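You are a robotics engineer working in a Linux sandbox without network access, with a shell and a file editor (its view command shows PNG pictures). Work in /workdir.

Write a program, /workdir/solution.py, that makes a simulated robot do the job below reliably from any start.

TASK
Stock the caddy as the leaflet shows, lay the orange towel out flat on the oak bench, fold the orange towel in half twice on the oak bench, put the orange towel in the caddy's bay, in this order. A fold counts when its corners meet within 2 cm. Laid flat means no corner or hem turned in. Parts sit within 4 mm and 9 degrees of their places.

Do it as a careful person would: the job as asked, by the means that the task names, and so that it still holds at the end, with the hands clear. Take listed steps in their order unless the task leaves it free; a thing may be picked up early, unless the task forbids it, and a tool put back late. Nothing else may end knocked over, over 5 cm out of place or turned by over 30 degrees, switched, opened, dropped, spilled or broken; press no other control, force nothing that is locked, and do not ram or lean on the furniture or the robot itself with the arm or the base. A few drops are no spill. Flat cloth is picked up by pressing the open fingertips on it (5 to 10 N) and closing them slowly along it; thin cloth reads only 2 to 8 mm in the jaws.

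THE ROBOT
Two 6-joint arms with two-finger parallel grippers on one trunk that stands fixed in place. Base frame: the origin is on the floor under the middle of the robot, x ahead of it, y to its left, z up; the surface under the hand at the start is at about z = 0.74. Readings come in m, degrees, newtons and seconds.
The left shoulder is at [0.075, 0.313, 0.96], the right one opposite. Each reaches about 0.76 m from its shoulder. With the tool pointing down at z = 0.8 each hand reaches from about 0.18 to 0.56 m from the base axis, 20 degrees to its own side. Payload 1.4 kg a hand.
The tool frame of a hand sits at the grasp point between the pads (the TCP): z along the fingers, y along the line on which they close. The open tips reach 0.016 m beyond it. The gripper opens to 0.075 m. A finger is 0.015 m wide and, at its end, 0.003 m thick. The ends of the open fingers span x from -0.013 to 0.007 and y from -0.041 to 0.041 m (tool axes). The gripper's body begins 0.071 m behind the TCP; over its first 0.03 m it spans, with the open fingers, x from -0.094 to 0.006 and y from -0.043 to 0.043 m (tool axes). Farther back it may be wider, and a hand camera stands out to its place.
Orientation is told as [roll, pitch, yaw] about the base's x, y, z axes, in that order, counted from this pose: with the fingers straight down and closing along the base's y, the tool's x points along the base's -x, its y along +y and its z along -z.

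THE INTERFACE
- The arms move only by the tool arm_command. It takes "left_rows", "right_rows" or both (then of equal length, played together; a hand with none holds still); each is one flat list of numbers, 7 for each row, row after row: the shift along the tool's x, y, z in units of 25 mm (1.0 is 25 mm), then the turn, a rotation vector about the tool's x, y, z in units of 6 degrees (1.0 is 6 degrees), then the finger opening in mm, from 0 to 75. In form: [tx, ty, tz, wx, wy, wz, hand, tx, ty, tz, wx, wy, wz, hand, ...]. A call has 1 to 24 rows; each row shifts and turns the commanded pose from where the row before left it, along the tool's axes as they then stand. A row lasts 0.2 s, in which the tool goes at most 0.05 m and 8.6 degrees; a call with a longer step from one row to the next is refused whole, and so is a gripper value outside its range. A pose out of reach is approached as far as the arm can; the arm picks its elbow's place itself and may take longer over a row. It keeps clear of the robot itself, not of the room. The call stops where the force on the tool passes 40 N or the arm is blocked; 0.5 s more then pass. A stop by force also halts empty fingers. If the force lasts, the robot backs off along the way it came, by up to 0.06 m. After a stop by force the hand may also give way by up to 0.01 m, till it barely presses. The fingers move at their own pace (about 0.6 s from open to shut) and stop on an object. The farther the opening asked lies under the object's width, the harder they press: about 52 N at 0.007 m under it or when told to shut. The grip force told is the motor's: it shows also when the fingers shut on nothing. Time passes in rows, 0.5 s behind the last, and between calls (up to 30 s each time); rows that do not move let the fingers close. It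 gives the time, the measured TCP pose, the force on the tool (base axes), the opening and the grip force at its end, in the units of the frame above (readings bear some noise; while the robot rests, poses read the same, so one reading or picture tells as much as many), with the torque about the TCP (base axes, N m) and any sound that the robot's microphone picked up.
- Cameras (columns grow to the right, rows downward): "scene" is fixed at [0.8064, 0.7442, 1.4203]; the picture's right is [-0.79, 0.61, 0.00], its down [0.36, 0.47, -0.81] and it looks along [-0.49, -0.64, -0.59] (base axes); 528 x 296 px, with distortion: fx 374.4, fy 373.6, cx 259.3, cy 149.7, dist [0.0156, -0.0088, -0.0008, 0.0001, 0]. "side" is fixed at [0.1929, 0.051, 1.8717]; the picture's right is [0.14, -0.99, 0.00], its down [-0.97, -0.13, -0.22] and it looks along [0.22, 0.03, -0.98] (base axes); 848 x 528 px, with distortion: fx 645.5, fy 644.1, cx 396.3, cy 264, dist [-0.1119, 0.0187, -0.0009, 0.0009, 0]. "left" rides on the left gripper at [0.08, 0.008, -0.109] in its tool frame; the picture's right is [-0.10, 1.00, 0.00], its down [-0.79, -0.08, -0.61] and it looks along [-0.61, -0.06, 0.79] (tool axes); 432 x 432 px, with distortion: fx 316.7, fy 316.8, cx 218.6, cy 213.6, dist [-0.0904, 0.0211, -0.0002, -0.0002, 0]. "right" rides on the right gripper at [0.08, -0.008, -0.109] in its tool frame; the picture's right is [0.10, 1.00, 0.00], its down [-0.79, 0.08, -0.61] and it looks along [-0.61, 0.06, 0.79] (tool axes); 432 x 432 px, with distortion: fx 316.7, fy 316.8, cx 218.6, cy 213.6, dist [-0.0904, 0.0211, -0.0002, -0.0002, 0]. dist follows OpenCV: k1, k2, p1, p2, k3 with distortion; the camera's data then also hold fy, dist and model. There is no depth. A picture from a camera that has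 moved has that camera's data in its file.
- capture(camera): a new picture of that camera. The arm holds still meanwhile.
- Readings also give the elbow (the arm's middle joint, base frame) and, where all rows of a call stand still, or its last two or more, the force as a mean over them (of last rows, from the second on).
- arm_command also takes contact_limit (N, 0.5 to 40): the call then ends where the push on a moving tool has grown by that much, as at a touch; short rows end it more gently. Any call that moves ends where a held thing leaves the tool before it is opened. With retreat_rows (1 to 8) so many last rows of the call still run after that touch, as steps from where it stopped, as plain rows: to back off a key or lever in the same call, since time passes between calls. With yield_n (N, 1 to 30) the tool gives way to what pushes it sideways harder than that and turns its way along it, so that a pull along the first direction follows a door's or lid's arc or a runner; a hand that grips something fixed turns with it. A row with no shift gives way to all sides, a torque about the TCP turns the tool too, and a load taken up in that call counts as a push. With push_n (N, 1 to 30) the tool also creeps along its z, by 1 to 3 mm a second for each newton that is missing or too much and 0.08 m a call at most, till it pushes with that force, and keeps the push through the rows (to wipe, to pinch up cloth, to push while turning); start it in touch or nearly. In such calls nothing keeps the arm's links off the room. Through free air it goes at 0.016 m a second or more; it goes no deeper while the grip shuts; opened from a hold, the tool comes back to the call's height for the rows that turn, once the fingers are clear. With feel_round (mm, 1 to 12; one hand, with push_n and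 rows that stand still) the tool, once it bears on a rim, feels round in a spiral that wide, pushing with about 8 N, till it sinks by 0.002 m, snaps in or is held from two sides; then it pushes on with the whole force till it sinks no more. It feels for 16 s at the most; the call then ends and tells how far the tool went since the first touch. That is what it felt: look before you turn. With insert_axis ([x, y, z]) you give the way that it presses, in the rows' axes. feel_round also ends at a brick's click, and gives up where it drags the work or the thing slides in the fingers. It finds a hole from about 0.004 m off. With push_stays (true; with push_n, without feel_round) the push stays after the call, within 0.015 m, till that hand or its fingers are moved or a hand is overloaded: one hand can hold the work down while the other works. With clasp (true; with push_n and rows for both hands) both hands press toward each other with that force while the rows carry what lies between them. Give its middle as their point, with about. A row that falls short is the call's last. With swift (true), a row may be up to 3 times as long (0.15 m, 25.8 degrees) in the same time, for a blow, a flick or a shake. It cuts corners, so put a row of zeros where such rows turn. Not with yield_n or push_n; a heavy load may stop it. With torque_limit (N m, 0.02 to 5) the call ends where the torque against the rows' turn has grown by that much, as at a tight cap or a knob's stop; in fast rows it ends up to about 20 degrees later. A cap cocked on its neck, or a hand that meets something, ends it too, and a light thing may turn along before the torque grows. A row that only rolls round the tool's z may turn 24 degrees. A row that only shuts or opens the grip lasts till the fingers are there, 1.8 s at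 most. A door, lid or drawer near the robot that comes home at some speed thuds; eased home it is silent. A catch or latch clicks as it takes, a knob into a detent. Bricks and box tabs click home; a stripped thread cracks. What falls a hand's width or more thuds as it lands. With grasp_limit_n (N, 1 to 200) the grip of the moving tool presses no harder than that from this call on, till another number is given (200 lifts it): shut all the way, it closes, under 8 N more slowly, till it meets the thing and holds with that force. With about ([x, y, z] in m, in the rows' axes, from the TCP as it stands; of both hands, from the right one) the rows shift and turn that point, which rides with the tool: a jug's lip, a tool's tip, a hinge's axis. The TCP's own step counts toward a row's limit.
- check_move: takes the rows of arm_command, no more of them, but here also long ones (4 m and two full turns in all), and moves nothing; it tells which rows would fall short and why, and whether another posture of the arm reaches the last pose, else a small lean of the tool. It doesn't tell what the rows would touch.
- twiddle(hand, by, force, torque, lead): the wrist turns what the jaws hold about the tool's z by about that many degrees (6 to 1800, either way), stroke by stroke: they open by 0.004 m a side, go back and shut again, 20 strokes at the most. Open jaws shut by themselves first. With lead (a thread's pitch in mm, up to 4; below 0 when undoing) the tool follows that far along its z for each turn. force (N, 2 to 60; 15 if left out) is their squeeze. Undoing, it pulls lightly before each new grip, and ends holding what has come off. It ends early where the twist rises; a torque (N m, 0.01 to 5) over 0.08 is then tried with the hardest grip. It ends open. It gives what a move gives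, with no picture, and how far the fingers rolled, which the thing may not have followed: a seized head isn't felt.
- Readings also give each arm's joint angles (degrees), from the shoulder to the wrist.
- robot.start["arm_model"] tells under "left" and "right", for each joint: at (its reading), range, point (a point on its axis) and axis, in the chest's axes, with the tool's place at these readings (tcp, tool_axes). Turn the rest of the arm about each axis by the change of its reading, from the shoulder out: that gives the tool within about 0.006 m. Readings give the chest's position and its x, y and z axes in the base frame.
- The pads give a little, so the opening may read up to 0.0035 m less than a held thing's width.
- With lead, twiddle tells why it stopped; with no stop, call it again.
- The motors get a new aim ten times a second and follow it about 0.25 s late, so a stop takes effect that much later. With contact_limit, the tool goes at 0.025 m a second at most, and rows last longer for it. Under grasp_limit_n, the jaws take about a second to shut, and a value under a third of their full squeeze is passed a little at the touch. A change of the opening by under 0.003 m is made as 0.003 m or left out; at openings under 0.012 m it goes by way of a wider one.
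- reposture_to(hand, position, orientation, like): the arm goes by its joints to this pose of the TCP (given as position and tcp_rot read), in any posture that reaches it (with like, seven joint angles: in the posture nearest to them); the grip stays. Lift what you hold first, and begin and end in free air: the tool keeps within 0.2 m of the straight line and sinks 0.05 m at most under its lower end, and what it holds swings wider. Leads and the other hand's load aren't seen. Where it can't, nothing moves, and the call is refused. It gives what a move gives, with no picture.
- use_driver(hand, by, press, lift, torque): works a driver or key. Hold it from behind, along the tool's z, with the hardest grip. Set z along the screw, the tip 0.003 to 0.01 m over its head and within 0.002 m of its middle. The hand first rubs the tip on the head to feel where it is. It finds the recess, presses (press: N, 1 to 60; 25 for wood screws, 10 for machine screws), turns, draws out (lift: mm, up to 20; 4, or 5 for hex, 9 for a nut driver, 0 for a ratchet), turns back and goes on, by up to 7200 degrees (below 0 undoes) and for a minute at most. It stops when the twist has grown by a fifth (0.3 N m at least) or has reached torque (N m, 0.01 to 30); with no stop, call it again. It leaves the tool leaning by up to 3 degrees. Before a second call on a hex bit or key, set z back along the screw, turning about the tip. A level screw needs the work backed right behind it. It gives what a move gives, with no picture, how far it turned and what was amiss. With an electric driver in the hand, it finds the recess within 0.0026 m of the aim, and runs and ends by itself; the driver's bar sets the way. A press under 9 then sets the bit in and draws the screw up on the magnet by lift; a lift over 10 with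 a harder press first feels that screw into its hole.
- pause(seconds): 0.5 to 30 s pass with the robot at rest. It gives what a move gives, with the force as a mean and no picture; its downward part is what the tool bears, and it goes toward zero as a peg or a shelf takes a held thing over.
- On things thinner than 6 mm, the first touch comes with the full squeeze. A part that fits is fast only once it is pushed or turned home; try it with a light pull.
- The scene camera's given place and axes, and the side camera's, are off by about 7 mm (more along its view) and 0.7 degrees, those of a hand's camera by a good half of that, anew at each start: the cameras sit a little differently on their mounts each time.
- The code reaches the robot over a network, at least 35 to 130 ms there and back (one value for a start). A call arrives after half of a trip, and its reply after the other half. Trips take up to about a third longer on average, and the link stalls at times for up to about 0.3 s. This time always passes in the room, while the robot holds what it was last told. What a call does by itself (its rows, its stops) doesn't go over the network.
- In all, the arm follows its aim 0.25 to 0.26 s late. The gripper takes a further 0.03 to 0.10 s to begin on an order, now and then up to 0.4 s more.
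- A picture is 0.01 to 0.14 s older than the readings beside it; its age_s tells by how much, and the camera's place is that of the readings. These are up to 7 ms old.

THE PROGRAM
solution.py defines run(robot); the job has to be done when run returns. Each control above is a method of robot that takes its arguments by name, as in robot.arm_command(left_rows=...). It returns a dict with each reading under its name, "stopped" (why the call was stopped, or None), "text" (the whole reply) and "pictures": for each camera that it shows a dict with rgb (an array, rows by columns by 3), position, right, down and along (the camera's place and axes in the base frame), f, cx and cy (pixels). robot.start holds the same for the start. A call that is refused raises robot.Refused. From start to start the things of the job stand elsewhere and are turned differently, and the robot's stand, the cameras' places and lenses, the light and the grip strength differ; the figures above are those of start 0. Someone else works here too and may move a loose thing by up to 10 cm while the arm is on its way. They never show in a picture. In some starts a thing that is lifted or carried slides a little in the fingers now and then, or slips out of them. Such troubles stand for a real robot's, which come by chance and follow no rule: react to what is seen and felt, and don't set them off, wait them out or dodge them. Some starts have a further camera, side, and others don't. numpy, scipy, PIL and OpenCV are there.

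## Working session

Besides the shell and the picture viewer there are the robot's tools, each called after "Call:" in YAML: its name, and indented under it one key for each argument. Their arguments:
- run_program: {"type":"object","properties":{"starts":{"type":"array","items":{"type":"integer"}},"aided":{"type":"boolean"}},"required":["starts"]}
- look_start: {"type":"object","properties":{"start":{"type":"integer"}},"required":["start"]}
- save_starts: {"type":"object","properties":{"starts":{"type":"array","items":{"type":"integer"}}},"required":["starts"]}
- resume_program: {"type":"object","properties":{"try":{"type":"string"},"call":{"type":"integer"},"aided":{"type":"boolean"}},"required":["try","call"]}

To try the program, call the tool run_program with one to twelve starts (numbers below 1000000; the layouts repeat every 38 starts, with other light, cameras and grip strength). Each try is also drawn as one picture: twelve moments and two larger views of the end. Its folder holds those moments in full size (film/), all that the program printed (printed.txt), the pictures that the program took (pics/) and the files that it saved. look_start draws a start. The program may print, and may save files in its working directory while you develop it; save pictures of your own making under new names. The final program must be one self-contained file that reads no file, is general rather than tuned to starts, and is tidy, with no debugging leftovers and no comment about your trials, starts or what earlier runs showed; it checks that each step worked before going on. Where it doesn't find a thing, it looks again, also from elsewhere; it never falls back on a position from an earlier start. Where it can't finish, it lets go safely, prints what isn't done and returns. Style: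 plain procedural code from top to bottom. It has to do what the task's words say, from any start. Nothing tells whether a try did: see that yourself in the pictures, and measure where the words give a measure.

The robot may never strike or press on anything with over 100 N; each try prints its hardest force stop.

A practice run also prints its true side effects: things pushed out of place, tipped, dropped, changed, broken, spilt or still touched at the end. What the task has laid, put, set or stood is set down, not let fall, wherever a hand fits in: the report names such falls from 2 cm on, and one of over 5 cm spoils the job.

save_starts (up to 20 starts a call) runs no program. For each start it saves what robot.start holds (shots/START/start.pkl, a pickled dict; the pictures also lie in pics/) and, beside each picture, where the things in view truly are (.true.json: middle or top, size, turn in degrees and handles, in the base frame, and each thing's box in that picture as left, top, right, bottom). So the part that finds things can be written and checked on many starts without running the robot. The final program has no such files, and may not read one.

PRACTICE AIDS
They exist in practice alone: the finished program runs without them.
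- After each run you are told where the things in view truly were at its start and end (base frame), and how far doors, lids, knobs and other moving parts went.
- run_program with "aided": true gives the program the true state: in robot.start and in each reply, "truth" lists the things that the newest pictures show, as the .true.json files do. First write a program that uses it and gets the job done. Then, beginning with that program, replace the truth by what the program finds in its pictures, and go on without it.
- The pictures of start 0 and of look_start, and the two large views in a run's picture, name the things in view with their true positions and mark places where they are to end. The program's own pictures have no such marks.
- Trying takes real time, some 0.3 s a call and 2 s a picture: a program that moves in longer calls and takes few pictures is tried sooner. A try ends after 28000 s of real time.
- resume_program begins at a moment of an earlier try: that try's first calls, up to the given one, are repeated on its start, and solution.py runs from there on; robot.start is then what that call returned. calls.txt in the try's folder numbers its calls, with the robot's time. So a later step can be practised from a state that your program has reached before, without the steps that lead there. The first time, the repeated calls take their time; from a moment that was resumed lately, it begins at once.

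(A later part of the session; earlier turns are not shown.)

```bash
cd /workdir; cat src/dev.py; cat ed1.py; cat src/move.py
```

```text
import pickle, time, traceback
LOG = []
NM = dict(blue='blue screen spray', red='red air blower', white='white swab tube', yellow='yellow key brush', green='green gel tub', purple='purple lube bottle', pink='pink keycap puller', caddy='grey cleaning caddy', towel='orange towel', tray='beige supplies tray')
TRUTH = {}
np.set_printoptions(suppress=True, legacy='1.25', linewidth=300)
def log(*a):
    with open('log.txt', 'a') as f: print('%d' % state.get('reply', {}).get('time', 0), '#%d' % len(LOG), *a, file=f)
def extra():
    return ' | '.join(l[:260] for l in state['reply']['text'].split('\n') if not l.startswith(('left_', 'right_', 'time', 'chest', 'left joint', 'right joint', 'stopped')) and l.strip() and 'truth' not in l[:20])
def keep(view, reply):
    for t in reply.get('truth') or []:
        o = TRUTH.get(t['name'])
        if o and 'centre' in t and 'centre' in o and np.linalg.norm(np.subtract(t['centre'], o['centre'])) > 0.008 and t['name'] != NM.get(state.get('busy')):
            log('MOVED', t['name'], o['centre'], t['centre'], t.get('tilt'))
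        TRUTH[t['name']] = t
    LOG.append(dict({k: view[k] for k in ('K', 'dist', 't', 'R', 'hand', 'joints', 'opening', 'tool')}, png=cv2.imencode('.png', view['rgb'])[1], truth=reply.get('truth'),
                    held=state['held'][view['hand']], things={n: {k: v for k, v in t.items()} for n, t in state['things'].items()}, unknowns=dict(state['unknowns'])))
def truth_of(t):
    T = TRUTH.get(NM[t['name']])
    o = 'm%.2f n%d ' % (t['match'], len(t['edges'][0])) if 'match' in t else ''
    if not T: return o + str(np.round(t['at'], 3))
    c = t['at'] + (t['axes'][:, 2] * HEIGHTS[t['name']] / 2 if t['name'] in HEIGHTS else -0.014 * UP)
    return o + 'err' + str(np.round((c - T['centre']) * 1000, 1)) + ' tilt %s' % T.get('tilt')
def true_miss(name):
    T, C = TRUTH.get(NM[name]), TRUTH.get(NM['caddy'])
    if not T or not C: return ''
    h = np.array(C['centre']) + rot(UP * np.radians(C['yaw'])) @ [RINGS[name][0], RINGS[name][1], 0.014 + HEIGHTS[name] / 2]
    return 'miss' + str(np.round((T['centre'] - h) * 1000, 1)) + ' tilt %s' % T.get('tilt')
def save():
    pickle.dump(dict(log=LOG, snaps=SNAPS, cloths=CLOTHS, state={k: v for k, v in state.items() if k not in ('robot', 'reply')}), open('log.pkl', 'wb'))
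def mark(name):
    state['reply'] = state['robot'].arm_command(left_rows=STILL + [state['grip']['left']])
    log('MARK', name, state['reply']['time'])
    pickle.dump({k: v for k, v in state.items() if k not in ('robot',)} | dict(reply={k: v for k, v in state['reply'].items() if k != 'pictures'}), open(name + '.pkl', 'wb'))
LAYOUTS = {0: [0.407, -0.29], 1: [0.46, -0.345], 2: [0.507, -0.415], 3: [0.332, -0.326], 4: [0.535, -0.339], 5: [0.473, -0.293], 6: [0.451, -0.374], 7: [0.446, -0.377], 8: [0.414, -0.446], 9: [0.554, -0.425], 10: [0.499, -0.39], 11: [0.321, -0.293], 12: [0.472, -0.315], 13: [0.524, -0.368], 14: [0.444, -0.334], 15: [0.419, -0.312], 16: [0.461, -0.405], 17: [0.462, -0.335], 18: [0.511, -0.36], 19: [0.46, -0.437], 20: [0.478, -0.295], 21: [0.419, -0.318], 22: [0.439, -0.261], 23: [0.428, -0.438], 24: [0.416, -0.301], 25: [0.391, -0.383], 26: [0.465, -0.442], 27: [0.451, -0.306], 28: [0.369, -0.373], 29: [0.449, -0.355], 30: [0.365, -0.455], 31: [0.466, -0.382], 32: [0.475, -0.305], 33: [0.497, -0.355], 34: [0.469, -0.28], 35: [0.455, -0.198], 36: [0.455, -0.452], 37: [0.543, -0.425]}
def layout():
    c = state['things']['caddy']['at'][:2]
    return min(LAYOUTS, key=lambda i: np.linalg.norm(c - LAYOUTS[i]))
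def snap(tag, cams=('side', 'scene')):
    if tag == 'seen' and 'truth' in state['robot'].start and state['reply']['time'] > CAP: raise TimeoutError('cap')
    if tag in SKIP: return
    for c in cams:
        r = state['robot'].capture(camera=c)
        for t in r.get('truth') or []: TRUTH[t['name']] = t
        SNAPS.append((tag, c, cv2.imencode('.png', r['pictures'][c]['rgb'])[1]))
    T = TRUTH.get(NM['towel'])
    if T: log('TOWEL', tag, (np.array(T['own_corners']) * 1000).round().astype(int).tolist(), T['lies_open'], T['top_z'], {k: v for k, v in T.items() if k not in ('name', 'centre', 'corners', 'own_corners', 'lies_open', 'top_z', 'box')} or '')
SKIP = ('hung', 'lain', 'opened', 'over', 'low', 'scooped', '1pinched', '2pinched'); SNAPS = []; CLOTHS = []; CAP = 2500; VAR = dict(forced=0)
def true_corners():
    T = TRUTH.get(NM['towel'])
    return 'true%s' % (np.array(T['own_corners']) * 1000).round().astype(int).tolist() if T else ''
def forced():
    VAR['forced'] += 1
    want = 'truth' in state['robot'].start and VAR['forced'] == 1 and state['reply']['time'] < CAP - 700
    if want: log('FORCED')
    return want
job = run
def run(robot):
    t0 = time.time()
    try:
        job(robot)
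    except Exception:
        log(traceback.format_exc()); print('CRASH')
    log('END real', round(time.time() - t0), 'cpu', round(time.process_time()))
    save()
import re
def sub(f,a,b,n=1):
    s=open(f).read(); assert s.count(a)>=1,(f,a); assert n==0 or s.count(a)==n,(f,a,s.count(a)); open(f,'w').write(s.replace(a,b))
def cut(f,a,b,new=''):
    s=open(f).read(); i=s.index(a); j=s.index(b,i+1) if b else len(s); open(f,'w').write(s[:i]+new+s[j:])


# ---------------------------------------------------------------- moving
# Rows are steps from the commanded pose, which is kept in state["aim"]. Friction holds each joint back by its
# lag, so the aim leads by that much along the way the joint last turned.

LAG = np.array([0.3, 0.8, 0.55, 0.4, 0.35, 0.35])
STIFFNESS = np.radians([80, 80, 80, 10, 10, 10])
BACKLASH = np.array([0.1, 0, 0, 0, 0, 0])
STILL = [0.0] * 6


def read_pose(hand):
    reply = state["reply"]
    return np.array(reply[hand + "_position"]), Rotation.from_euler("xyz", reply[hand + "_tcp_rot"], degrees=True).as_matrix() @ TOOL_DOWN


def joints_now(hand):
    return joints_for(hand, *read_pose(hand)) + state["loose"][hand]


def tool_now(hand):
    return true_pose(hand, joints_now(hand))


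def width_now(hand):
    return state["reply"][hand + "_grip_width"]


def play(rows, **options):
    """Plays rows, a list for each hand; tells why they were stopped, if they were."""
    for first in range(0, len(next(iter(rows.values()))), 24):
        flat = {hand + "_rows": [float(x) for row in part[first:first + 24] for x in row] for hand, part in rows.items()}
        before = {hand: joints_now(hand) for hand in rows}
        state["reply"] = state["robot"].arm_command(**flat, **options)
        for hand in rows:
            state["loose"][hand] = np.clip(before[hand] - joints_for(hand, *read_pose(hand)), -BACKLASH, BACKLASH)
        if state["reply"]["stopped"] or "out of reach" in state["reply"]["text"]:
            for hand in rows:
                state["aim"][hand] = read_pose(hand)
                if re.search(hand + " hand out of reach[^(]*\\([^)]*robot's body", state["reply"]["text"]):
                    state["refused"][hand] += [tool_now(hand)] * (not was_refused(hand, tool_now(hand)))
            return state["reply"]["stopped"] or "out of reach"
    return None


def command(paths, touching=False, opening=None):
    """Leads each hand through its list of joint readings; the lists are equally long. The fingers go evenly to the opening, if one is given."""
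    aims, runs = {}, {}
    for hand, path in paths.items():
        last, way, runs[hand] = joints_now(hand), state["way"][hand], np.zeros(6)
        aims[hand] = [state["aim"][hand]]
        for q in path:
            moving = np.abs(q - last) > 0.06
            turned = np.where(moving, np.sign(q - last), way)
            runs[hand] = np.where(turned == way, runs[hand], 0) + np.abs(q - last) * moving
            way, last = turned, np.where(moving, q, last)
            aims[hand].append(pose_for(hand, q + LAG * way))
        state["way"][hand], state["aim"][hand] = way, aims[hand][-1]
    rows = {hand: [] for hand in paths}
    for k in range(len(path)):
        steps = {hand: (a[k + 1][0] - a[k][0], rotvec(a[k][1].T @ a[k + 1][1])) for hand, a in aims.items()}
        count = max(int(max(np.linalg.norm(shift) / 0.048, np.linalg.norm(turn) / 0.145)) + 1 for shift, turn in steps.values())
        for hand, (shift, turn) in steps.items():
            for part in range(count):
                axes = aims[hand][k][1] @ rot(turn * part / count)
                rows[hand].append([*(shift @ axes / count / 0.025), *(np.degrees(turn) / count / 6), state["grip"][hand]])
    for hand in paths:
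        rows[hand].append(STILL + [state["grip"][hand]])
        if opening is not None:
            rows[hand] = [row[:6] + [1000 * width] for row, width in zip(rows[hand], np.linspace(np.clip(width_now(hand), 0, 0.075), opening, len(rows[hand])))]
            state["grip"][hand] = 1000 * opening
    stopped = play(rows)
    for hand, path in paths.items():
        if not stopped and not touching:
            state["loose"][hand] = np.where(runs[hand] > 0.6, -BACKLASH * state["way"][hand], state["loose"][hand])
            q, aimed = joints_now(hand), joints_for(hand, *state["aim"][hand])
            missed = np.linalg.norm(pose_for(hand, q)[0] - pose_for(hand, path[-1])[0]) > 0.02
            state["aim"][hand] = pose_for(hand, np.where((runs[hand] > 0.4) | missed, q + LAG * state["way"][hand], aimed))
        log('move', hand[0], len(rows[hand]), 't' * touching, np.round(tool_now(hand)[0], 4), np.round((tool_now(hand)[0] - true_pose(hand, path[-1])[0]) * 1000, 1), round(width_now(hand) * 1000, 1), stopped or '', extra())  #dev
    return stopped


def set_grip(hands, opening, **options):
    for hand in hands:
        state["grip"][hand] = opening * 1000.0
    return play({hand: [STILL + [opening * 1000.0]] for hand in hands}, **options)


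def levers(hand, point, q=None):
    """How a point of the tool moves for each degree of each joint."""
    q = joints_now(hand) if q is None else q
    places = np.array([p + R @ point for p, R in (pose_for(hand, q + 0.1 * e) for e in np.eye(7, 6, -1))])
    return (places[1:] - places[0]).T / 0.1


def aim_at(hand, q, count=1):
    """Takes the aim to these joint readings in so many rows. Gives how far the tool went."""
    before, start, rows = joints_now(hand), tool_now(hand)[0], []
    count = max(count, steps_between(state["aim"][hand], pose_for(hand, q), 0.03))
    for between in np.linspace(joints_for(hand, *state["aim"][hand]), q, count + 1)[1:]:
        (p, R), aim = state["aim"][hand], pose_for(hand, between)
        rows.append([*((aim[0] - p) @ R / 0.025), *(np.degrees(rotvec(R.T @ aim[1])) / 6), state["grip"][hand]])
        state["aim"][hand] = aim
    play({hand: rows + [STILL + [state["grip"][hand]]]})
    turned = joints_now(hand) - before
    state["way"][hand] = np.where(np.abs(turned) > 0.08, np.sign(turned), state["way"][hand])
    log('nudge', hand[0], np.round((tool_now(hand)[0] - start) * 1000, 1), np.round(state['reply'][hand + '_contact_force'], 1), state['reply']['stopped'] or '')  #dev
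    return tool_now(hand)[0] - start


def nudge(hand, down, aside=(0, 0, 0)):
    """Lowers the aim by a small step and shifts it with the least turn of the joints. Gives how far the tool went."""
    p, R = state["aim"][hand]
    point = state["held"][hand]["at"] if state["held"][hand] else np.zeros(3)
    return aim_at(hand, joints_for(hand, p - down * UP, R) + np.linalg.pinv(levers(hand, point)) @ aside)


def give_of(hand, point, force, q=None):
    """How far the joints give when the tool's point bears straight down with this force."""
    return -force * np.degrees(levers(hand, point, q)[2]) / STIFFNESS


def bearing_down(hand, point, force):
    """The aim, as joint readings, at which the tool's point bears straight down with this force."""
    turns = give_of(hand, point, force)
    return joints_now(hand) + turns + np.clip(turns, -LAG, LAG)


def press(hand, point, force):
    """Bears down on what the tool's point touches. Gives how far the tool went."""
    return aim_at(hand, bearing_down(hand, point, force), 2)


def relax(hand):
    """Gives way to the force on the tool, for when the robot has moved the aim by itself."""
    for _ in range(4):
        state["aim"][hand], force = read_pose(hand), np.array(state["reply"][hand + "_contact_force"])
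        if np.linalg.norm(force) < 4.5:
            return
        aim_at(hand, joints_for(hand, *read_pose(hand)) + 0.6 * np.degrees(force @ levers(hand, np.zeros(3))) / STIFFNESS, 2)
    state["aim"][hand] = read_pose(hand)


def poses_between(a, b, count):
    turn = rotvec(a[1].T @ b[1])
    return [(a[0] + (b[0] - a[0]) * k / count, a[1] @ rot(turn * k / count)) for k in range(1, count + 1)]


def steps_between(a, b, step):
    return int(max(np.linalg.norm(b[0] - a[0]) / step, np.linalg.norm(rotvec(a[1].T @ b[1])) / 0.12)) + 1


def straight(hand, a, b, step):
    return [read_joints(hand, *pose) for pose in poses_between(a, b, steps_between(a, b, step))]


def by_joints(hand, a, b, step):
    count = int(max(np.abs(b - a).max() / 6.5, np.linalg.norm(pose_for(hand, a)[0] - pose_for(hand, b)[0]) / step)) + 1
    return [a + (b - a) * k / count for k in range(1, count + 1)]


def slide(hand, goal, step=0.02):
    """Moves the tool in a straight line."""
    return command({hand: straight(hand, tool_now(hand), goal, step)})


def settle(hand, place, within):
    """Corrects the tool's place till it is within so much of the one wanted."""
    for _ in range(6):
        off = place - tool_now(hand)[0]
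        if np.linalg.norm(off * [1, 1, 0.6]) < within:
            break
        nudge(hand, 0.0, np.clip(off, -0.004, 0.004))


def look(hand):
    picture = state["robot"].capture(camera=hand)
    view = hand_view(hand, picture["pictures"][hand], width_now(hand))
    view["joints"] = view["joints"] + state["loose"][hand]
    place_view(view)
    keep(view, picture)  #dev
    return view


# ---------------------------------------------------------------- keeping clear

ENVELOPES = {"yellow": [(0.078, 0.012), (0.108, 0.0165)], "white": [(0.086, 0.016)], "red": [(0.074, 0.025), (0.086, 0.017), (0.128, 0.005)],
             "blue": [(0.09, 0.018), (0.128, 0.0105)], "pink": [(0.108, 0.011)], "purple": [(0.055, 0.0135), (0.084, 0.0085)], "green": [(0.056, 0.026)]}
HAND_BALLS = np.array([[-0.044, 0, -0.125, 0.04], [0.088, 0, -0.118, 0.026], [-0.005, 0, -0.003, 0.02]]
                      + [[x, side * y, z, r] for side in (-1, 1) for x, y, z, r in ((-0.045, 0.075, -0.07, 0.03), (-0.06, 0.02, -0.04, 0.022))])
HAND_HULL = np.array([[x, side * y, z] for side in (-1, 1) for y, z, xs in ((0.065, -0.06, (-0.094, -0.043, 0.008)), (0.065, -0.12, (-0.094, 0.008)), (0.054, -0.022, (-0.055, 0.008)),
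                                                                          (0.043, 0.016, (-0.015, 0.008)), (0.006, -0.124, (0.05, 0.1))) for x in xs])
WALL_Y = -0.6


@functools.lru_cache(None)
def gripper_balls(millimetres):
    """The gripper as balls in tool axes, rows of place and radius: first the two blades, then the rest."""
    half, blades = millimetres / 2000.0, []
    for back in np.linspace(0, 0.058, 7):
        low, high = max(-0.09, -0.009 - 1.45 * back), 0.007 - 0.09 * back
        for s in np.linspace(-1, 1, 2 + int((high - low) / 0.016)):
            thick = 0.003 + back * (0.12 + 0.26 * (1 - s * s))
            blades += [[(low + high + s * (high - low)) / 2, side * y, 0.016 - back, 0.0] for side in (-1, 1) for y in (half, half + thick)]
    outer = max(0.046, half + 0.024)
    rest = [[x, y, z, 0.004] for x in (-0.09, -0.067, -0.044, -0.021, 0.002) for y in np.linspace(-outer, outer, 9) for z in (-0.066, -0.097)]
    rest += [[x, y, -0.048, 0.004] for x in (-0.07, -0.044, -0.018) for y in (-outer, -half - 0.014, half + 0.014, outer)]
    rest += [[-0.044, 0, z, 0.042] for z in (-0.125, -0.16, -0.19)] + [[x, 0, -0.128, 0.009] for x in (0.0, 0.015, 0.03, 0.045, 0.06)]
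    return np.array(blades), np.array(rest + [[0.088, 0, -0.118, 0.03]])


def supply_balls(thing):
    angle = np.linspace(0, 2 * math.pi, 8, endpoint=False)
    heights = np.linspace(0, HEIGHTS[thing["name"]], 6)
    radii = [next(r for top, r in ENVELOPES[thing["name"]] if top >= h - 1e-6) for h in heights]
    own = np.array([[r * math.cos(a), r * math.sin(a), h] for h, r in zip(heights, radii) for a in angle])
    return np.column_stack([thing["at"] + own @ thing["axes"].T, np.zeros(len(own))])


def outside(a, b):
    """Distance from a body, given the distances beyond two of its faces that meet squarely."""
    return np.hypot(np.maximum(a, 0), np.maximum(b, 0)) + np.minimum(np.maximum(a, b), 0)


def gap_to_supply(thing, points):
    own = (points - thing["at"]) @ thing["axes"]
    out = np.hypot(own[:, 0], own[:, 1])
    return np.min([outside(out - r, np.maximum(own[:, 2] - top, -own[:, 2])) for top, r in ENVELOPES[thing["name"]]], axis=0)


def gap_to_box(thing, half, top, points):
    own = np.abs((points - thing["at"]) @ thing["axes"])
    return outside(outside(own[:, 0] - half[0], own[:, 1] - half[1]), points[:, 2] - top)


def gaps(points, without=()):
    """Distance of each point from all that stands about, but for what is named in without."""
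    found = [points[:, 1] - WALL_Y, outside(points[:, 0] - 0.14, points[:, 2] - 0.93)]
    if "bench" not in without:
        found.append(points[:, 2] - BENCH_Z)
    for name, thing in state["things"].items():
        if name in without:
            continue
        if name in PROFILES:
            found.append(gap_to_supply(thing, points))
        elif name == "leaflet":
            x, y, z = ((points - thing["at"]) @ thing["axes"]).T
            face = np.max([z * math.cos(LEAFLET_SLOPE) - x * math.sin(LEAFLET_SLOPE), z - LEAFLET_TOP, x - 0.22], axis=0)
            found.append(outside(face, np.abs(y) - LEAFLET_HALF) - 0.006)
        elif name == "caddy":
            in_bay = np.min(BAY_HALF - np.abs(((points - thing["at"]) @ thing["axes"])[:, :2] - BAY_MIDDLE[:2]), axis=1)
            found.append(np.maximum(gap_to_box(thing, CADDY_HALF, CADDY_TOP, points), np.minimum(in_bay, points[:, 2] - CADDY_FLOOR)))
        else:
            half, top = (TRAY_HALF, TRAY_TOP) if name == "tray" else (thing["half"], thing["top"])
            found.append(gap_to_box(thing, half, top, points))
    return np.min(found, axis=0)


def arm_parts(hand, pose, q):
    """The elbow, the wrist, and the way of the link beyond the wrist."""
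    out = heading(q[0])
    upper, link = (math.sin(a) * out + math.cos(a) * UP for a in np.radians([q[1], q[1] + q[2] + q[3]]))
    return ARM_BASE[hand] + SHOULDER_OUT * out + UPPER_ARM * upper, pose[0] - pose[1] @ WRIST_TO_TCP - WRIST_LINK * link, link


def arm_balls(hand, q):
    """The forearm, the wrist's motors and the gripper as a few balls, rows of place and radius."""
    p, R = pose_for(hand, q)
    elbow, wrist, link = arm_parts(hand, (p, R), q)
    hinge = cross(link, heading(q[0] + 90))
    arm = [[*(elbow + part * (wrist - elbow)), 0.05] for part in (0, 0.25, 0.5, 0.75)]
    arm += [[*(wrist + along * link + out * hinge), r] for along, out, r in ((0, 0, 0.055), (0.037, 0.06, 0.035), (0.074, 0.006, 0.036), (0.074, 0.066, 0.038))]
    return np.vstack([arm, np.column_stack([p + HAND_BALLS[:, :3] @ R.T, HAND_BALLS[:, 3]])])


def apart(a, b):
    """The distance between two sets of balls."""
    return float((np.linalg.norm(a[:, None, :3] - b[:, :3], axis=2) - a[:, None, 3] - b[:, 3]).min())


def to_trunk(pose):
    """How far the hand is from where the robot stops it short of the rail that runs across its front."""
    x, _, z = (pose[0] + HAND_HULL @ pose[1].T).T
    return float(np.minimum(outside(x - 0.161, z - 0.872), outside(x - 0.045, z - 1.0)).min())


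def clearance(hand, pose, opening, held=None, without=(), q=None):
    """The least distance of the hand, its forearm and what it holds from anything else."""
    p, R = pose
    balls = np.vstack(gripper_balls(round(opening * 1000)) + ((supply_balls(held),) if held else ()))
    elbow, wrist, _ = arm_parts(hand, pose, joints_for(hand, p, R) if q is None else q)
    points = np.vstack([p + balls[:, :3] @ R.T, wrist + np.linspace(0, 0.8, 5)[:, None] * (elbow - wrist)])
    camera = points[len(balls) - (len(supply_balls(held)) if held else 0) - 1]
    own_arm = np.linalg.norm((camera - ARM_BASE[hand])[:2]) - 0.085
    return min(float((gaps(points, without) - np.append(balls[:, 3], [0.045] * 5)).min()), own_arm, 1.5 * to_trunk(pose))


def was_refused(hand, pose):
    """Whether the robot has stopped the hand short of its own body in much this pose, or above it."""
    return any(np.linalg.norm((pose[0] - p)[:2]) < 0.025 and pose[0][2] < p[2] + 0.004 and np.trace(R.T @ pose[1]) > 2.98 for p, R in state["refused"][hand])


def within_reach(hand, pose):
    """The degrees that the joints have left in this pose; below zero it can't be taken."""
    return min(joint_margin(read_joints(hand, *pose)), joints_for(hand, *pose)[2] - JOINT_LOW[2] + 6, -1.5 if was_refused(hand, pose) else math.inf)


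def raised(hand, pose, z):
    """The pose at height z or above, drawn toward the arm as far as its reach needs."""
    p = np.array([pose[0][0], pose[0][1], max(z, pose[0][2])])
    for _ in range(12):
        if z <= pose[0][2] or within_reach(hand, (p, pose[1])) > 0:
            break
        p = p + 0.015 * unit((ARM_BASE[hand] - p) * [1, 1, 0])
    return p, pose[1]


def travel(hand, goal, without=()):
    """Takes the hand to the goal by the lowest way that keeps clear of everything."""
    start, held = tool_now(hand), state["held"][hand]
    opening, step = max(width_now(hand), state["grip"][hand] / 1000.0), 0.028 if held else 0.04
    ends = [(pose[0], clearance(hand, pose, opening, held, without)) for pose in (start, goal)]
    best, other = None, arm_balls(OTHER[hand], joints_now(OTHER[hand]))
    for lift in np.arange(0, 0.25, 0.03):
        z = min(start[0][2], goal[0][2]) + lift
        up, over = raised(hand, start, z), raised(hand, goal, z)
        first, second = read_joints(hand, *up), read_joints(hand, *over)
        path = straight(hand, start, up, 0.02) + [first] if z > start[0][2] + 0.005 else []
        path += by_joints(hand, first, second, step)
        path += [second] + straight(hand, over, goal, 0.02) if z > goal[0][2] + 0.005 else [read_joints(hand, *goal)]
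        spare = 1.0
        for q in by_halves(path):
            pose = true_pose(hand, q)
            need = min([0.025] + [gap + 0.25 * np.linalg.norm(pose[0] - p) for p, gap in ends]) - 0.003
            spare = min(spare, clearance(hand, pose, opening, held, without, q) - need, (joint_margin(q) + 3) / 500, apart(arm_balls(hand, q), other) - 0.008)
        if best is None or spare > best[0]:
            best = spare, path
        if spare >= 0:
            break
    log('travel', hand[0], round(lift, 2), round(best[0], 3), np.round([e[1] for e in ends], 3))  #dev
    return command({hand: best[1]})


def by_halves(path):
    return path + [(a + b) / 2 for a, b in zip(path, path[1:])]


def park(hand):
    side = np.sign(ARM_BASE[hand][1])
    if side * tool_now(hand)[0][1] < 0.36 or tool_now(hand)[0][2] < 0.93:
        travel(hand, (np.array([0.29, side * 0.39, 0.97]), tool_axes(side * 15, 0)))


def lookout(hand, target, turn, tilt, distance):
    """A clear pose from which the hand's camera sees the target, near the wanted turn from the arm's way, tilt and distance."""
    place, _ = mount_of(hand)
    yaw, best = bearing(target - ARM_BASE[hand]), None
    options = [(abs(more) + 0.7 * abs(lean) + 200 * farther + 40 * (1 - part), more, lean, farther, part) for more in (0, 10, 20, 30, 40)
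               for lean in (0, -12, 12) for farther in (0, 0.04, 0.09, 0.15) for part in (1.0, 0.5)]
    for _, more, lean, farther, part in sorted(options):
        R = tool_axes(yaw + part * turn, tilt + more, lean)
        pose = target - R @ (place + (distance + farther) * unit([-0.38, -0.04 * np.sign(place[1]), 0.92])), R
        if within_reach(hand, pose) > 2 and clearance(hand, pose, state["grip"][hand] / 1000.0, state["held"][hand]) > state["berth"]:
            best = pose
            break
    return best


def look_at(hand, target, turn=0, tilt=0, distance=0.28):
    pose = lookout(hand, np.asarray(target, float), turn, tilt, distance)
    if pose is None:
        return None
    travel(hand, pose)
    return look(hand)
```

```bash
cd /workdir; sed -n 1,480p src/towel.py
```

```text
# ---------------------------------------------------------------- seeing the towel

SIDE = 0.31
FINE = 0.002
CLOTH_Z = BENCH_Z + 0.003


def dark_lines(view):
    """How much darker each pixel is than what lies to both sides of it, as at a crease or a loose edge."""
    shade = np.log(cv2.GaussianBlur(view["colour"][..., :2].sum(-1), (0, 0), 1.0) + 20)
    return cv2.morphologyEx(shade, cv2.MORPH_BLACKHAT, cv2.getStructuringElement(cv2.MORPH_ELLIPSE, (11, 11)))


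def cloth_map(views, middle, z=CLOTH_Z):
    """The towel as seen from above on a fine grid: how deep inside it each cell lies, its creases, and its outline, anticlockwise.

    A view that is at odds with the others is left out."""
    span = np.arange(-0.32, 0.32, FINE)
    points = np.stack(np.broadcast_arrays(middle[0] + span[:, None], middle[1] + span[None, :], z), -1)
    layers = np.array([[sample(image, pixels) for image in (view["clear"], colour_mask(view, "orange"), dark_lines(view))] for view in views for pixels in [project(view, points)]])
    clear, orange, dark = np.moveaxis(layers * (layers[:, :1] > 0.99), 1, 0)
    odds = (clear * np.abs(orange - orange.sum(0) / np.maximum(clear.sum(0), 1))).sum((1, 2)) * FINE ** 2
    log('odds', odds.round(4))  #dev
    clear, orange, dark = (layer[odds < 0.003 + 1.6 * np.median(odds)] for layer in (clear, orange, dark))
    origin, seen, share = points[0, 0], clear.sum(0), orange.sum(0) / np.maximum(clear.sum(0), 1)
    labels, count = ndimage.label(ndimage.binary_closing(ndimage.binary_opening(share > 0.5, iterations=2), iterations=2))
    if not count or np.bincount(labels.ravel())[1:].max() * FINE ** 2 < 0.004:
        return None
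    mask = ndimage.binary_erosion(ndimage.binary_fill_holes(labels == 1 + np.argmax(np.bincount(labels.ravel())[1:])))
    cells = max(cv2.findContours(mask.T.astype(np.uint8), cv2.RETR_EXTERNAL, cv2.CHAIN_APPROX_NONE)[0], key=len)[::-1, 0]
    ring = ndimage.gaussian_filter1d(cells * FINE, 1.0, axis=0, mode="wrap")
    run = np.concatenate([[0], np.cumsum(np.linalg.norm(np.roll(ring, -1, 0) - ring, axis=1))])
    outline = np.column_stack([np.interp(np.arange(0, run[-1], FINE), run[:-1], ring[:, k], period=run[-1]) for k in (0, 1)])
    return {"origin": origin, "creases": (dark > 0.06).sum(0) >= 2, "outline": origin + np.pad(outline, ((0, 0), (0, 1))), "area": mask.sum() * FINE ** 2,
            "depth": FINE * (ndimage.distance_transform_edt(mask) - ndimage.distance_transform_edt(~mask)).astype(np.float32),
            "middle": origin + np.append(np.argwhere(mask).mean(0) * FINE, 0), "unseen": int((ndimage.binary_dilation(mask, iterations=3) & ~mask & (seen == 0)).sum())}


def depth_in(cloth, points):
    """How far inside the towel's outline the points lie."""
    return sample(cloth["depth"] + 1, (np.asarray(points) - cloth["origin"])[..., 1::-1] / FINE) - 1


def corners_of(cloth, reach=0.026):
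    """The sharp corners of the outline: place, angle, and the ways along the two edges."""
    outline, k = cloth["outline"], round(reach / FINE)
    after, before = np.roll(outline, -k, 0) - outline, np.roll(outline, k, 0) - outline
    angle = np.degrees(np.arctan2(np.cross(after, before)[:, 2], (after * before).sum(1))) % 360
    sharpest = np.nonzero((angle == ndimage.minimum_filter1d(angle, 2 * k + 1, mode="wrap")) & (angle < 135))[0]
    return [{"at": outline[i] - 0.002 * unit(after[i] + before[i]), "angle": angle[i], "index": i} for i in sharpest]


def whole_hems(cloth):
    """The stretches of the outline that are straight, as long as a side and end in corners: how far each is from that, and its ends, anticlockwise."""
    corners, hems = corners_of(cloth), []
    for a in corners:
        for b in corners:
            chord = b["at"] - a["at"]
            if abs(np.linalg.norm(chord) - SIDE) < 0.025 and max(a["angle"], b["angle"]) < 122:
                between = np.roll(cloth["outline"], -a["index"], 0)[:(b["index"] - a["index"]) % len(cloth["outline"])]
                bend = np.abs((between - a["at"]) @ cross(UP, unit(chord))).max()
                if bend < 0.06:
                    hems.append((150 * abs(np.linalg.norm(chord) - SIDE + 0.005) + 80 * bend + 0.04 * (abs(a["angle"] - 95) + abs(b["angle"] - 95)), a["at"], b["at"]))
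    return hems


def box_of(cloth):
    """The four corners, anticlockwise, of the straight sides that best fit the outline."""
    outline = cloth["outline"]
    box = np.pad(cv2.boxPoints(cv2.minAreaRect((outline[:, :2] * 1000).astype(np.float32))) / 1000.0, ((0, 0), (0, 1))) + outline[0, 2] * UP
    box = box[np.argsort([bearing(corner - box.mean(0)) for corner in box])]
    normals, offsets = [], []
    for a, b in zip(box, np.roll(box, -1, 0)):
        along, inward = ((outline - a) @ np.column_stack([unit(b - a), cross(UP, unit(b - a))])).T
        own = (np.abs(along / np.linalg.norm(b - a) - 0.5) < 0.4) & (inward < 0.3 * np.linalg.norm(box - np.roll(box, 1, 0), axis=1).min())
        slope, start = np.polyfit(along[own], inward[own], 1) if own.sum() > 5 else (0.0, 0.0)
        normals.append(cross(UP, unit(b - a)) - slope * unit(b - a))
        offsets.append(normals[-1] @ a + start)
    return np.array([np.linalg.solve([normals[k - 1], normals[k], UP], [offsets[k - 1], offsets[k], outline[0, 2]]) for k in range(4)])


def shows_as(cloth, least, most, share=0.97, blunt=0.013):
    """Whether the towel fills that share of a box whose short and long sides lie between these lengths, and comes that near to its corners."""
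    box = box_of(cloth)
    sides = np.linalg.norm(box - np.roll(box, 1, 0), axis=1).reshape(2, 2)
    sides = sides[:, np.argsort(sides.sum(0))]
    log('shape', np.round(box[:, :2], 3).tolist(), (sides.T * 1000).round().tolist(), depth_in(cloth, box).round(3), round(cloth['area'] / sides.mean(0).prod(), 3))  #dev
    return (sides > least).all() and (sides < most).all() and cloth["area"] > share * sides.mean(0).prod() and depth_in(cloth, box).min() > -blunt


def creased(cloth, depth):
    """Whether a crease or a loose edge shows farther inside the outline than this."""
    log('creases', [int((cloth["creases"] & (cloth["depth"] > d)).sum()) for d in (0.008, 0.012, 0.016, 0.02, 0.03)])  #dev
    return (cloth["creases"] & (cloth["depth"] > depth)).sum() > 12


def is_flat(cloth):
    """Whether the towel shows as its whole square, with no corner or hem turned in."""
    return shows_as(cloth, SIDE - 0.017, SIDE + 0.016) and not creased(cloth, 0.01)


def note_towel(middle, way=heading(0), half=(SIDE / 2, SIDE / 2), height=0.05):
    state["things"]["towel"] = {"name": "towel", "at": np.array([*middle[:2], BENCH_Z]), "axes": rot(UP * math.radians(bearing(way))), "half": np.array(half), "top": BENCH_Z + height}


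def see_towel(z=CLOTH_Z):
    """Both hands look down on the towel in turn. Where it isn't, they look over the bench for it."""
    for attempt in range(3):
        views, middle = [], state["things"].get("towel", {}).get("at")
        for hand in OTHER if middle is not None else ():
            park(OTHER[hand])
            state["grip"][hand] = 75.0
            for shift, tilt in ((-0.08, -15), (0.05, -5)):
                views.append(look_at(hand, middle + [shift, 0, 0], -0.6 * bearing(middle - ARM_BASE[hand]), tilt, 0.38))
        park("right")
        cloth = cloth_map([view for view in views if view], middle, z) if any(views) else None
        if cloth:
            box = box_of(cloth)
            note_towel(box.mean(0), box[1] - box[0], np.linalg.norm(box[1:3] - box[:2], axis=1) / 2)
            CLOTHS.append(cloth); log('cloth', round(cloth['area'] / SIDE ** 2, 3), cloth['unseen'], cloth['middle'].round(3)); snap('seen', ('side',) * ('side' in state['robot'].start['pictures']) or ('scene',))  #dev
            if cloth["unseen"] < 10 or (attempt and np.linalg.norm(box.mean(0) - middle) < 0.03):
                return cloth
        else:
            park("left")
            note_heap(look_over(OUTLOOKS))
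    return cloth


def edge_shift(view, start, end, outward):
    """How far outward of this line the view shows the towel's edge, or 0 if it doesn't show it."""
    steps = np.arange(-0.04, 0.04, 0.001)
    pixels = project(view, np.linspace(start, end, 16)[:, None] + steps[:, None] * outward)
    clear, orange = sample(view["clear"], pixels) > 0.99, sample(colour_mask(view, "orange"), pixels) > 0.5
    inside, beyond = (ndimage.minimum_filter1d(clear & part, 7, axis=1) for part in (orange, ~orange))
    found = np.array([steps[4 + np.argmax(row)] + 0.0005 for row in inside[:, :-8] & beyond[:, 8:] if row.any()])
    agreeing = max((found[np.abs(found - shift) < 0.003] for shift in found), key=len, default=[])
    log('edge', len(found), len(agreeing), np.round(np.mean(agreeing), 4) if len(agreeing) else '')  #dev
    return float(np.mean(agreeing)) if len(agreeing) >= 4 else 0.0


def corner_of(cloth, way):
    """The corner of the towel's box that lies this way and to the right of it, and the two ways that lead outward from it."""
    box = box_of(cloth)
    k = int(np.argmax(box @ (way + cross(way, UP))))
    return box[k], np.array([unit(box[k] - box[k - 1]), unit(box[k] - box[(k + 1) % 4])])


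def corner_score(shade, inside):
    """How well each cell of a picture from above shows as a corner: two edges lead away from it, beyond which it gets darker or the towel ends."""
    rim = ndimage.binary_dilation(inside) & ~ndimage.binary_erosion(inside, iterations=3, border_value=1)
    edges = []
    for turned in (np.asarray, np.transpose):
        drop = ndimage.maximum_filter1d(np.roll(turned(shade), 2, 0) - np.roll(turned(shade), -2, 0), 3, axis=0)
        drop = np.where(turned(rim), 0.1, np.clip(drop, -0.1, 0.1) * turned(inside))
        slanted = [np.mean([np.roll(drop, (round(slope * k), k), (0, 1)) for k in range(6, 50, 3)], axis=0) for slope in np.arange(-0.42, 0.43, 0.06)]
        edges.append(turned(np.max(slanted, axis=0)))
    return np.minimum(*edges) * inside


def loose_corners(view, corner, ways):
    """The corners of the layers that the view shows near this corner of the towel: first the top layer's, then the outermost ones."""
    span = np.arange(-0.075, 0.03, 0.0005)
    points = corner + span[:, None, None] * ways[0] + span[None, :, None] * ways[1]
    pixels = project(view, points)
    labels, count = ndimage.label(ndimage.binary_opening(sample(colour_mask(view, "orange"), pixels) * (sample(view["clear"], pixels) > 0.99) > 0.5, iterations=2))
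    inside = labels == 1 + np.argmax(np.bincount(labels.ravel(), minlength=2)[1:])
    score = corner_score(cv2.GaussianBlur(sample(np.log(view["colour"][..., :2].sum(-1) + 20), pixels), (0, 0), 1.2), inside)[60:, 60:]
    points, inside = points[60:, 60:], inside[60:, 60:]
    if inside.sum() < 400:
        return []
    outermost = [points[inside][np.argmax(points[inside] @ (slant @ ways))] for slant in np.array([[1, 1], [2.1, 1], [1, 2.1]])]
    peaks = points[(score > 0.065) & (score == ndimage.maximum_filter(score, 7))]
    return [min(peaks, key=lambda peak: peak @ ways.sum(0), default=outermost[0])] + outermost


def see_corners(hand, cloth, way, top):
    """The hand looks straight down on a corner of the folded towel, whose top lies at that height, for the corners of its layers."""
    corner, ways = corner_of(cloth, way)
    park(OTHER[hand])
    state["grip"][hand] = 75.0
    view = look_at(hand, corner - 0.008 * ways.sum(0), 0, -22, 0.21)
    corners = loose_corners(view, np.append(corner[:2], top - 0.001), ways) if view else []
    log('CORNERS', hand, round(top, 3), round(1000 * spread(corners)), (np.array(corners + [corner])[:, :2] * 1000).round(1).tolist(), ways[0].round(3).tolist(), true_corners())  #dev
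    return corners


def spread(corners):
    """The widest distance between these corners, seen from above."""
    return max((np.linalg.norm((a - b)[:2]) for a in corners for b in corners), default=math.inf)


def bounds(corners, ways):
    """The middle and the outer corner of the least box, along these ways, that holds the corners."""
    own, back = np.array(corners) @ ways.T, np.linalg.pinv(ways).T
    return (own.min(0) + own.max(0)) / 2 @ back, own.max(0) @ back


# ---------------------------------------------------------------- handling cloth
# A hold is where the fingertips touch the cloth and how the hand is turned: x, y, z, yaw, tilt and lean.
# The tilt keeps both fingertips level; the lean raises the left one.

TIP = np.array([0.005, 0.0, 0.016])
LOW_TILTS, HIGH_TILTS = range(-12, 43, 6), range(-11, 71, 9)
GOOD = 6.0
THINNEST, EMPTY = 0.002, 0.0012
SIDES = {"left": 1, "right": -1}


def hold_pose(hold):
    R = rot(heading(hold[3]) * math.radians(hold[5])) @ tool_axes(hold[3], hold[4])
    return hold[:3] - R @ TIP, R


def hold_now(hand):
    p, R = tool_now(hand)
    yaw, lean, back = Rotation.from_matrix(R @ TOOL_DOWN.T).as_euler("ZXY", degrees=True)
    return np.array([*(p + R @ TIP), yaw, -back, lean])


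def shifted(hold, shift):
    return hold + np.pad(shift, (0, 3))


def above(hold, height):
    return shifted(hold, height * UP)


def off_trunk(hand, hold):
    """The hold, tilted or set forward as far as it takes to keep the hand off the robot's trunk."""
    changes = sorted(((ahead, more) for ahead in np.arange(0, 0.06, 0.003) for more in range(-30, 31, 2)), key=lambda change: 3000 * change[0] + abs(change[1]))
    holds = (hold + [ahead, 0, 0, 0, more, 0] for ahead, more in changes if not more or LOW_TILTS[0] <= hold[4] + more <= 46)
    return next((near for near in holds if to_trunk(hold_pose(near)) > 0.005 and (near[4] == hold[4] or within_reach(hand, hold_pose(near)) > 0)), hold)


def lead(stations, step=0.02, **options):
    """Leads the hands together through the stations, each of which gives a hold for every hand."""
    stations = [{hand: hold_now(hand) for hand in stations[0]}] + [{hand: off_trunk(hand, hold) for hand, hold in holds.items()} for holds in stations]
    paths = {hand: [] for hand in stations[0]}
    for a, b in zip(stations, stations[1:]):
        count = max(steps_between(hold_pose(a[hand]), hold_pose(b[hand]), step) for hand in paths)
        for hand in paths:
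            paths[hand] += [read_joints(hand, *hold_pose(hold)) for hold in np.linspace(a[hand], b[hand], count + 1)[1:]]
    return command(paths, **options)


def room_for(hand, hold, opening):
    return clearance(hand, hold_pose(hold), opening, None, ("towel", "bench"))


def ease(hand, hold, opening=0.04):
    """The merit of a hold: the degrees that the joints have left there, or 1 for each 3 mm of clearance."""
    pose = hold_pose(hold)
    reach = within_reach(hand, pose)
    if reach > -8 and hold[2] < BENCH_Z + 0.012 and to_trunk(pose) < 0.04:
        q = read_joints(hand, *pose)
        reach = min(reach, to_trunk(pose_for(hand, q + give_of(hand, TIP, 9, q))) / 0.002)
    return min(reach, room_for(hand, hold, opening) / 0.003 - 2, GOOD) if reach > -8 else reach


def best_of(candidates, merits):
    """The first of the candidates whose least merit is the highest, after that merit."""
    best = -math.inf, None
    for candidate in candidates:
        least = GOOD
        for merit in merits(candidate):
            least = min(least, merit)
            if least <= best[0] + 0.1:
                break
        else:
            best = least, candidate
        if best[0] >= GOOD:
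            break
    return best


def hold_options(hand, places, tilt, tilts, opening=0.04):
    """Holds at these places, rows of cost, point, yaw and lean, with each tilt: their merits and the holds, the best first."""
    options = [(min(merit, 4 * merit) - cost - 0.04 * abs(hold[4] - tilt), hold) for cost, point, yaw, lean in places
               for hold in (np.array([*point, yaw, t, lean]) for t in tilts) for merit in [ease(hand, hold, opening)]]
    return sorted(options, key=lambda option: -option[0])[:40]


def best_station(options):
    """The holds, one from each hand's options, that suit best and keep the arms apart, after their merit."""
    if len(options) == 1:
        return next((choices[0][0], {hand: choices[0][1]}) for hand, choices in options.items())
    left, right = ([(merit, hold, arm_balls(hand, read_joints(hand, *hold_pose(hold)))) for merit, hold in options[hand]] for hand in OTHER)
    merit, a, b = max(((min(a[0], b[0]) + 0.5 * max(a[0], b[0]) + 1000 * min(apart(a[2], b[2]) - 0.022, 0), a[1], b[1]) for a in left for b in right), key=lambda choice: choice[0])
    return merit / 1.5, {"left": a, "right": b}


def station(wishes, twists=(0, -12, 12, -28, 28), leans=(1.0, 0.6, 0.3, 0.0)):
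    """The holds nearest to the wished ones that the hands can take, at the same points."""
    tilts = LOW_TILTS if min(wish[2] for wish in wishes.values()) < 0.8 else HIGH_TILTS
    merit, holds = best_station({hand: hold_options(hand, [(0.1 * abs(twist) + 0.08 * abs(lean - wish[5]), wish[:3], wish[3] + twist, lean)
                                                           for twist in twists for lean in {part * wish[5] for part in leans}], wish[4], tilts) for hand, wish in wishes.items()})
    log('station', round(merit, 1), {h[0]: np.round(v, 3).tolist() for h, v in holds.items()})  #dev
    return holds


def pinch_places(cloth, corner, yaw, opening, margin):
    """For yaws about this one, the place nearest to the corner that has both open fingertips on the cloth."""
    span = np.arange(-0.08, 0.081, 0.002)
    points, places = corner + np.stack(np.meshgrid(span, span, [0.0]), -1).reshape(-1, 3), []
    for turn in range(-165, 166, 15):
        tips = [points + s * (opening / 2 + 0.002) * heading(yaw + turn + 90) + a * heading(yaw + turn) for s in (-1, 1) for a in (-0.002, 0.004)]
        far = np.linalg.norm(points - corner, axis=1) + (np.min([depth_in(cloth, tip) for tip in tips], axis=0) < margin)
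        places.append((0.05 * abs(turn) + 150 * max(0.0, far.min() - 0.5 * opening - 1.5 * margin), points[np.argmin(far)], yaw + turn, 0.0))
    return places


def bear_on(hand, hold, force):
    """Lowers the fingers in small steps till they rest, and bears on them."""
    for _ in range(8):
        gap = hold_now(hand)[2] - hold[2]
        if gap < 0.001 or (nudge(hand, min(gap, 0.004))[2] > -0.0008 and gap < 0.003):
            break
    for push in (2.0, force):
        for _ in range(4):
            if press(hand, TIP, push)[2] > -0.0012:
                break
    log('pressed', hand, np.round((hold_now(hand) - hold) * [1000, 1000, 1000, 1, 1, 1], 1), state['reply'][hand + '_contact_force'], extra())  #dev


def touch_down(hand, hold, opening, force):
    """Sets the open fingers on the cloth. False if something is in the way or the hand doesn't get there."""
    if room_for(hand, hold, opening) < 0:
        log('IN THE WAY', hand, hold.round(3))  #dev
        return False
    state["grip"][hand], hover = 1000 * opening, min(hold[2] - BENCH_Z, 0.007) + 0.007
    travel(hand, hold_pose(above(hold, hover + 0.022)), ("towel",))
    lead([{hand: above(hold, hover + 0.004)}], 0.008)
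    settle(hand, hold_pose(above(hold, hover))[0], 0.0015)
    if np.linalg.norm((hold_now(hand) - above(hold, hover))[:3]) > 0.018:
        return False
    bear_on(hand, hold, force)
    return True


def rub(ways, force, opening=None):
    """Leads each hand through its holds while the fingertips bear down with this force."""
    paths = {hand: [read_joints(hand, *hold_pose(hold)) for hold in holds] for hand, holds in ways.items()}
    return command({hand: [q + give_of(hand, TIP, force, q) for q in path] for hand, path in paths.items()}, True, opening)


def closing_way(hold, way):
    """The level line along which the fingers close, pointing more or less that way."""
    return heading(hold[3] + 90) * np.sign(heading(hold[3] + 90) @ way)


def closed_to(width, hold, opening, inward, scoop):
    """The hold once the fingers have closed to this width, the inner one standing still. The hand leans on, up to the scoop's angle, to keep the outer one down."""
    first = math.radians(abs(hold[5]))
    lean = min(math.asin(min(1.0, opening * math.sin(first) / max(width, 0.001))), max(first, math.radians(scoop)))
    shift = (opening * math.cos(first) - width * math.cos(lean)) / 2 * closing_way(hold, inward)
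    return np.append(shifted(hold, shift)[:5], math.copysign(math.degrees(lean), hold[5]))


def scoop_for(hand, hold, opening, inward, most):
    """The most that the hand can lean over while its fingers close."""
    return next((scoop for scoop in range(most, 15, -8) if ease(hand, closed_to(0.014, hold, opening, inward, scoop), 0.025) > 0), 0)


def close_on(holds, opening, force, inward, most):
    """Closes the fingers slowly along the cloth; those on the inward side, if there is one, stay where they are."""
    for _ in range(3):
        ways, count = {}, int(max(width_now(hand) for hand in holds) / 0.004) + 1
        for hand, hold in holds.items():
            scoop = scoop_for(hand, hold, opening, inward, most)
            way = np.array([closed_to(width, hold, opening, inward, scoop) for width in np.linspace(width_now(hand), 0, count + 1)])
            ways[hand] = hold_now(hand) + way[1:] - way[0]
        if not (rub(ways, force, 0.0) or set_grip(holds, 0.0)):
            break
        for hand in holds:
            state["grip"][hand] = 1000 * width_now(hand)
            relax(hand)
            press(hand, TIP, force)
    for hand in holds: log('closed', hand, np.round((hold_now(hand) - holds[hand]) * [1000, 1000, 1000, 1, 1, 1], 1), state['reply'][hand + '_contact_force'], width_now(hand), 'scoop', scoop, extra())  #dev


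def has_cloth(hands, least):
    return all(width_now(hand) > least for hand in hands)


def release(ways, opening, stroke=0.0, onward=np.zeros(3), rise=0.0):
    """Opens the fingers bit by bit while the hands right themselves; of each pair only the one that is ahead along the hand's way moves.

    The other then rises by so much and strokes flat what they held, along that way and onward, and the hands go up."""
    holds = {hand: hold_now(hand) for hand in ways}
    ways = {hand: closing_way(holds[hand], way) for hand, way in ways.items()}
    stations = [{hand: shifted(hold, part * (opening - width_now(hand)) / 2 * ways[hand]) * [1, 1, 1, 1, 1, (1 - part) ** 2] for hand, hold in holds.items()}
                for part in np.linspace(0, 1, 9)[1:]]
    lead(stations, touching=True, opening=opening)
    snap('opened', ('scene',))  #dev
    risen = {hand: above(hold, rise) for hand, hold in stations[-1].items()}
    stroked = {hand: shifted(hold, stroke * (unit(ways[hand] + onward) + 0.2 * UP)) for hand, hold in risen.items()}
    if stroke:
        lead([risen] * bool(rise) + [stroked], 0.006, touching=True)
    lead([{hand: above(hold, 0.025) for hand, hold in stroked.items()}, station({hand: above(hold, 0.06) for hand, hold in stations[-1].items()}, (0,))], 0.012)


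def pinch(holds, opening, force, inward, least, scoop=0):
    """Presses the open fingers on the cloth, closes them along it and lifts a little. Lets go again if the jaws hold too little.

    Gives the holds with the fingers shut where the inner one stood, at the height at which each hand has felt the cloth."""
    if all(touch_down(hand, hold, opening, force) for hand, hold in holds.items()):
        felt = {hand: np.array([*(hold_now(hand) + np.pad(opening / 2 * closing_way(hold, inward), (0, 3)))[:2],
                                CLOTH_Z + np.clip(hold_now(hand)[2] - hold[2], -0.004, 0.003), *hold[3:]]) for hand, hold in holds.items()}
        close_on(holds, opening, force, inward, scoop)
        lead([{hand: np.array([*hold_now(hand)[:2], hold[2] + 0.01, *hold[3:]]) for hand, hold in holds.items()}], 0.004)
        if has_cloth(holds, least):
            return felt
    log('PINCH FAILED', [width_now(hand) for hand in holds])  #dev
    release({hand: -inward for hand in holds}, opening)
    return None


def carry(stations, least, step=0.015):
    """Leads the hands through the stations with the cloth. False if they lose it or don't get there."""
    for _ in range(3):
        if not lead(stations, step, touching=True) or not has_cloth(stations[0], least):
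            break
        away = [sum(np.linalg.norm((hold_now(hand) - hold)[:3]) for hand, hold in holds.items()) for holds in stations]
        stations = stations[min(int(np.argmin(away)) + 1, len(stations) - 1):]
    return has_cloth(stations[0], least) and all(np.linalg.norm((hold_now(hand) - hold)[:3]) < 0.04 for hand, hold in stations[-1].items())


def put_down(hands):
    """Lowers the hands, and what cloth they still hold, to the nearest free part of the bench, and lets go there."""
    log('PUT DOWN', [width_now(hand) for hand in hands])  #dev
    here = {hand: hold_now(hand) for hand in hands}
    shifts = sorted((np.array([x, y, 0]) for x in np.arange(-0.2, 0.21, 0.02) for y in np.arange(-0.5, 0.51, 0.02)), key=np.linalg.norm)
    places = {hand: np.array([*hold[:2], CLOTH_Z + 0.025]) for hand, hold in here.items()}
    shift = next((shift for shift in shifts for points in [shift + list(places.values())]
                  if gaps(points, ("towel", "bench")).min() > 0.06 and points[:, 0].min() > max(state["front"] + 0.04, 0.27)), shifts[0])
    if any(width_now(hand) > EMPTY for hand in hands):
        carry([station({hand: shifted(hold, shift) for hand, hold in here.items()}),
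               station({hand: np.array([*(places[hand] + shift), hold[3], 10, 0]) for hand, hold in here.items()})], -1)
    release({hand: np.zeros(3) for hand in hands}, 0.05)


# ---------------------------------------------------------------- making room

def patch_points(middle, ahead):
    span = np.linspace(-SIDE / 2, SIDE / 2, 11)
    return middle + np.array([[a, b] for a in span for b in span if max(abs(a), abs(b)) > SIDE / 2 - 0.001]) @ [ahead, cross(UP, ahead)]


def best_patch():
    """The best patch of the bench for the spread towel: its merit, its middle and the way that its far hem faces."""
    def merits(patch):
        _, middle, ahead = patch
        yield GOOD - 25 * max(0.0, middle[1] - 0.08) - 40 * max(0.0, 0.035 - middle[1])
        for without, more, liked in ((("leaflet",), 0.0, 0.04), ((), 0.008, 0.024)):
            room = gaps(patch_points(middle, ahead), ("bench", "towel") + without).min() + more
            yield min(GOOD * room / liked, (room - 0.01) / 0.0005)
        for hand, side in (("right", -1), ("left", 1)):
            holds = [np.array([*(middle + (SIDE / 2 - 0.012) * ahead + side * (SIDE / 2 - inset) * cross(UP, ahead)), bearing(ahead) - side * yaw, tilt, 0])
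                     for inset in (0.025, 0.055) for yaw, tilt in ((60, 18), (60, 30), (45, 24), (45, 30), (45, 36))]
            yield best_of(holds, lambda hold: [3 + ease(hand, hold)])[0]

    best = max(state["front"] + 0.018, 0.27)
    patches = [(abs(y - 0.05) + 0.006 * abs(turn) + 3 * abs(near - best), np.array([near + SIDE / 2 * (1 + math.sin(math.radians(abs(turn)))), y, CLOTH_Z]), heading(turn))
               for turn in (0, -6, 6, -12, 12) for near in best + np.arange(-0.035, 0.03, 0.007) if near > state["front"] + 0.008 for y in np.arange(-0.1, 0.2, 0.008)]
    merit, (_, middle, ahead) = best_of(sorted(patches, key=lambda patch: patch[0]), merits)
    return merit, middle, ahead


def see_tray():
    """Finds the tray anew."""
    park("right")
    for distance in (0.33, 0.42):
        at = state["things"]["tray"]["at"]
        views = [view for turn in (-25, 25) for view in [look_at("left", at, turn, -5, distance)] if view]
        tray = views and find_tray(views, at)
        log('tray', tray and (tray['at'].round(3), round(bearing(tray['axes'][:, 0])), round(tray['score'], 2)), TRUTH.get(NM['tray'], {}).get('centre'), TRUTH.get(NM['tray'], {}).get('yaw'))  #dev
        if tray:
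            state["things"]["tray"] = dict(tray, name="tray")
```

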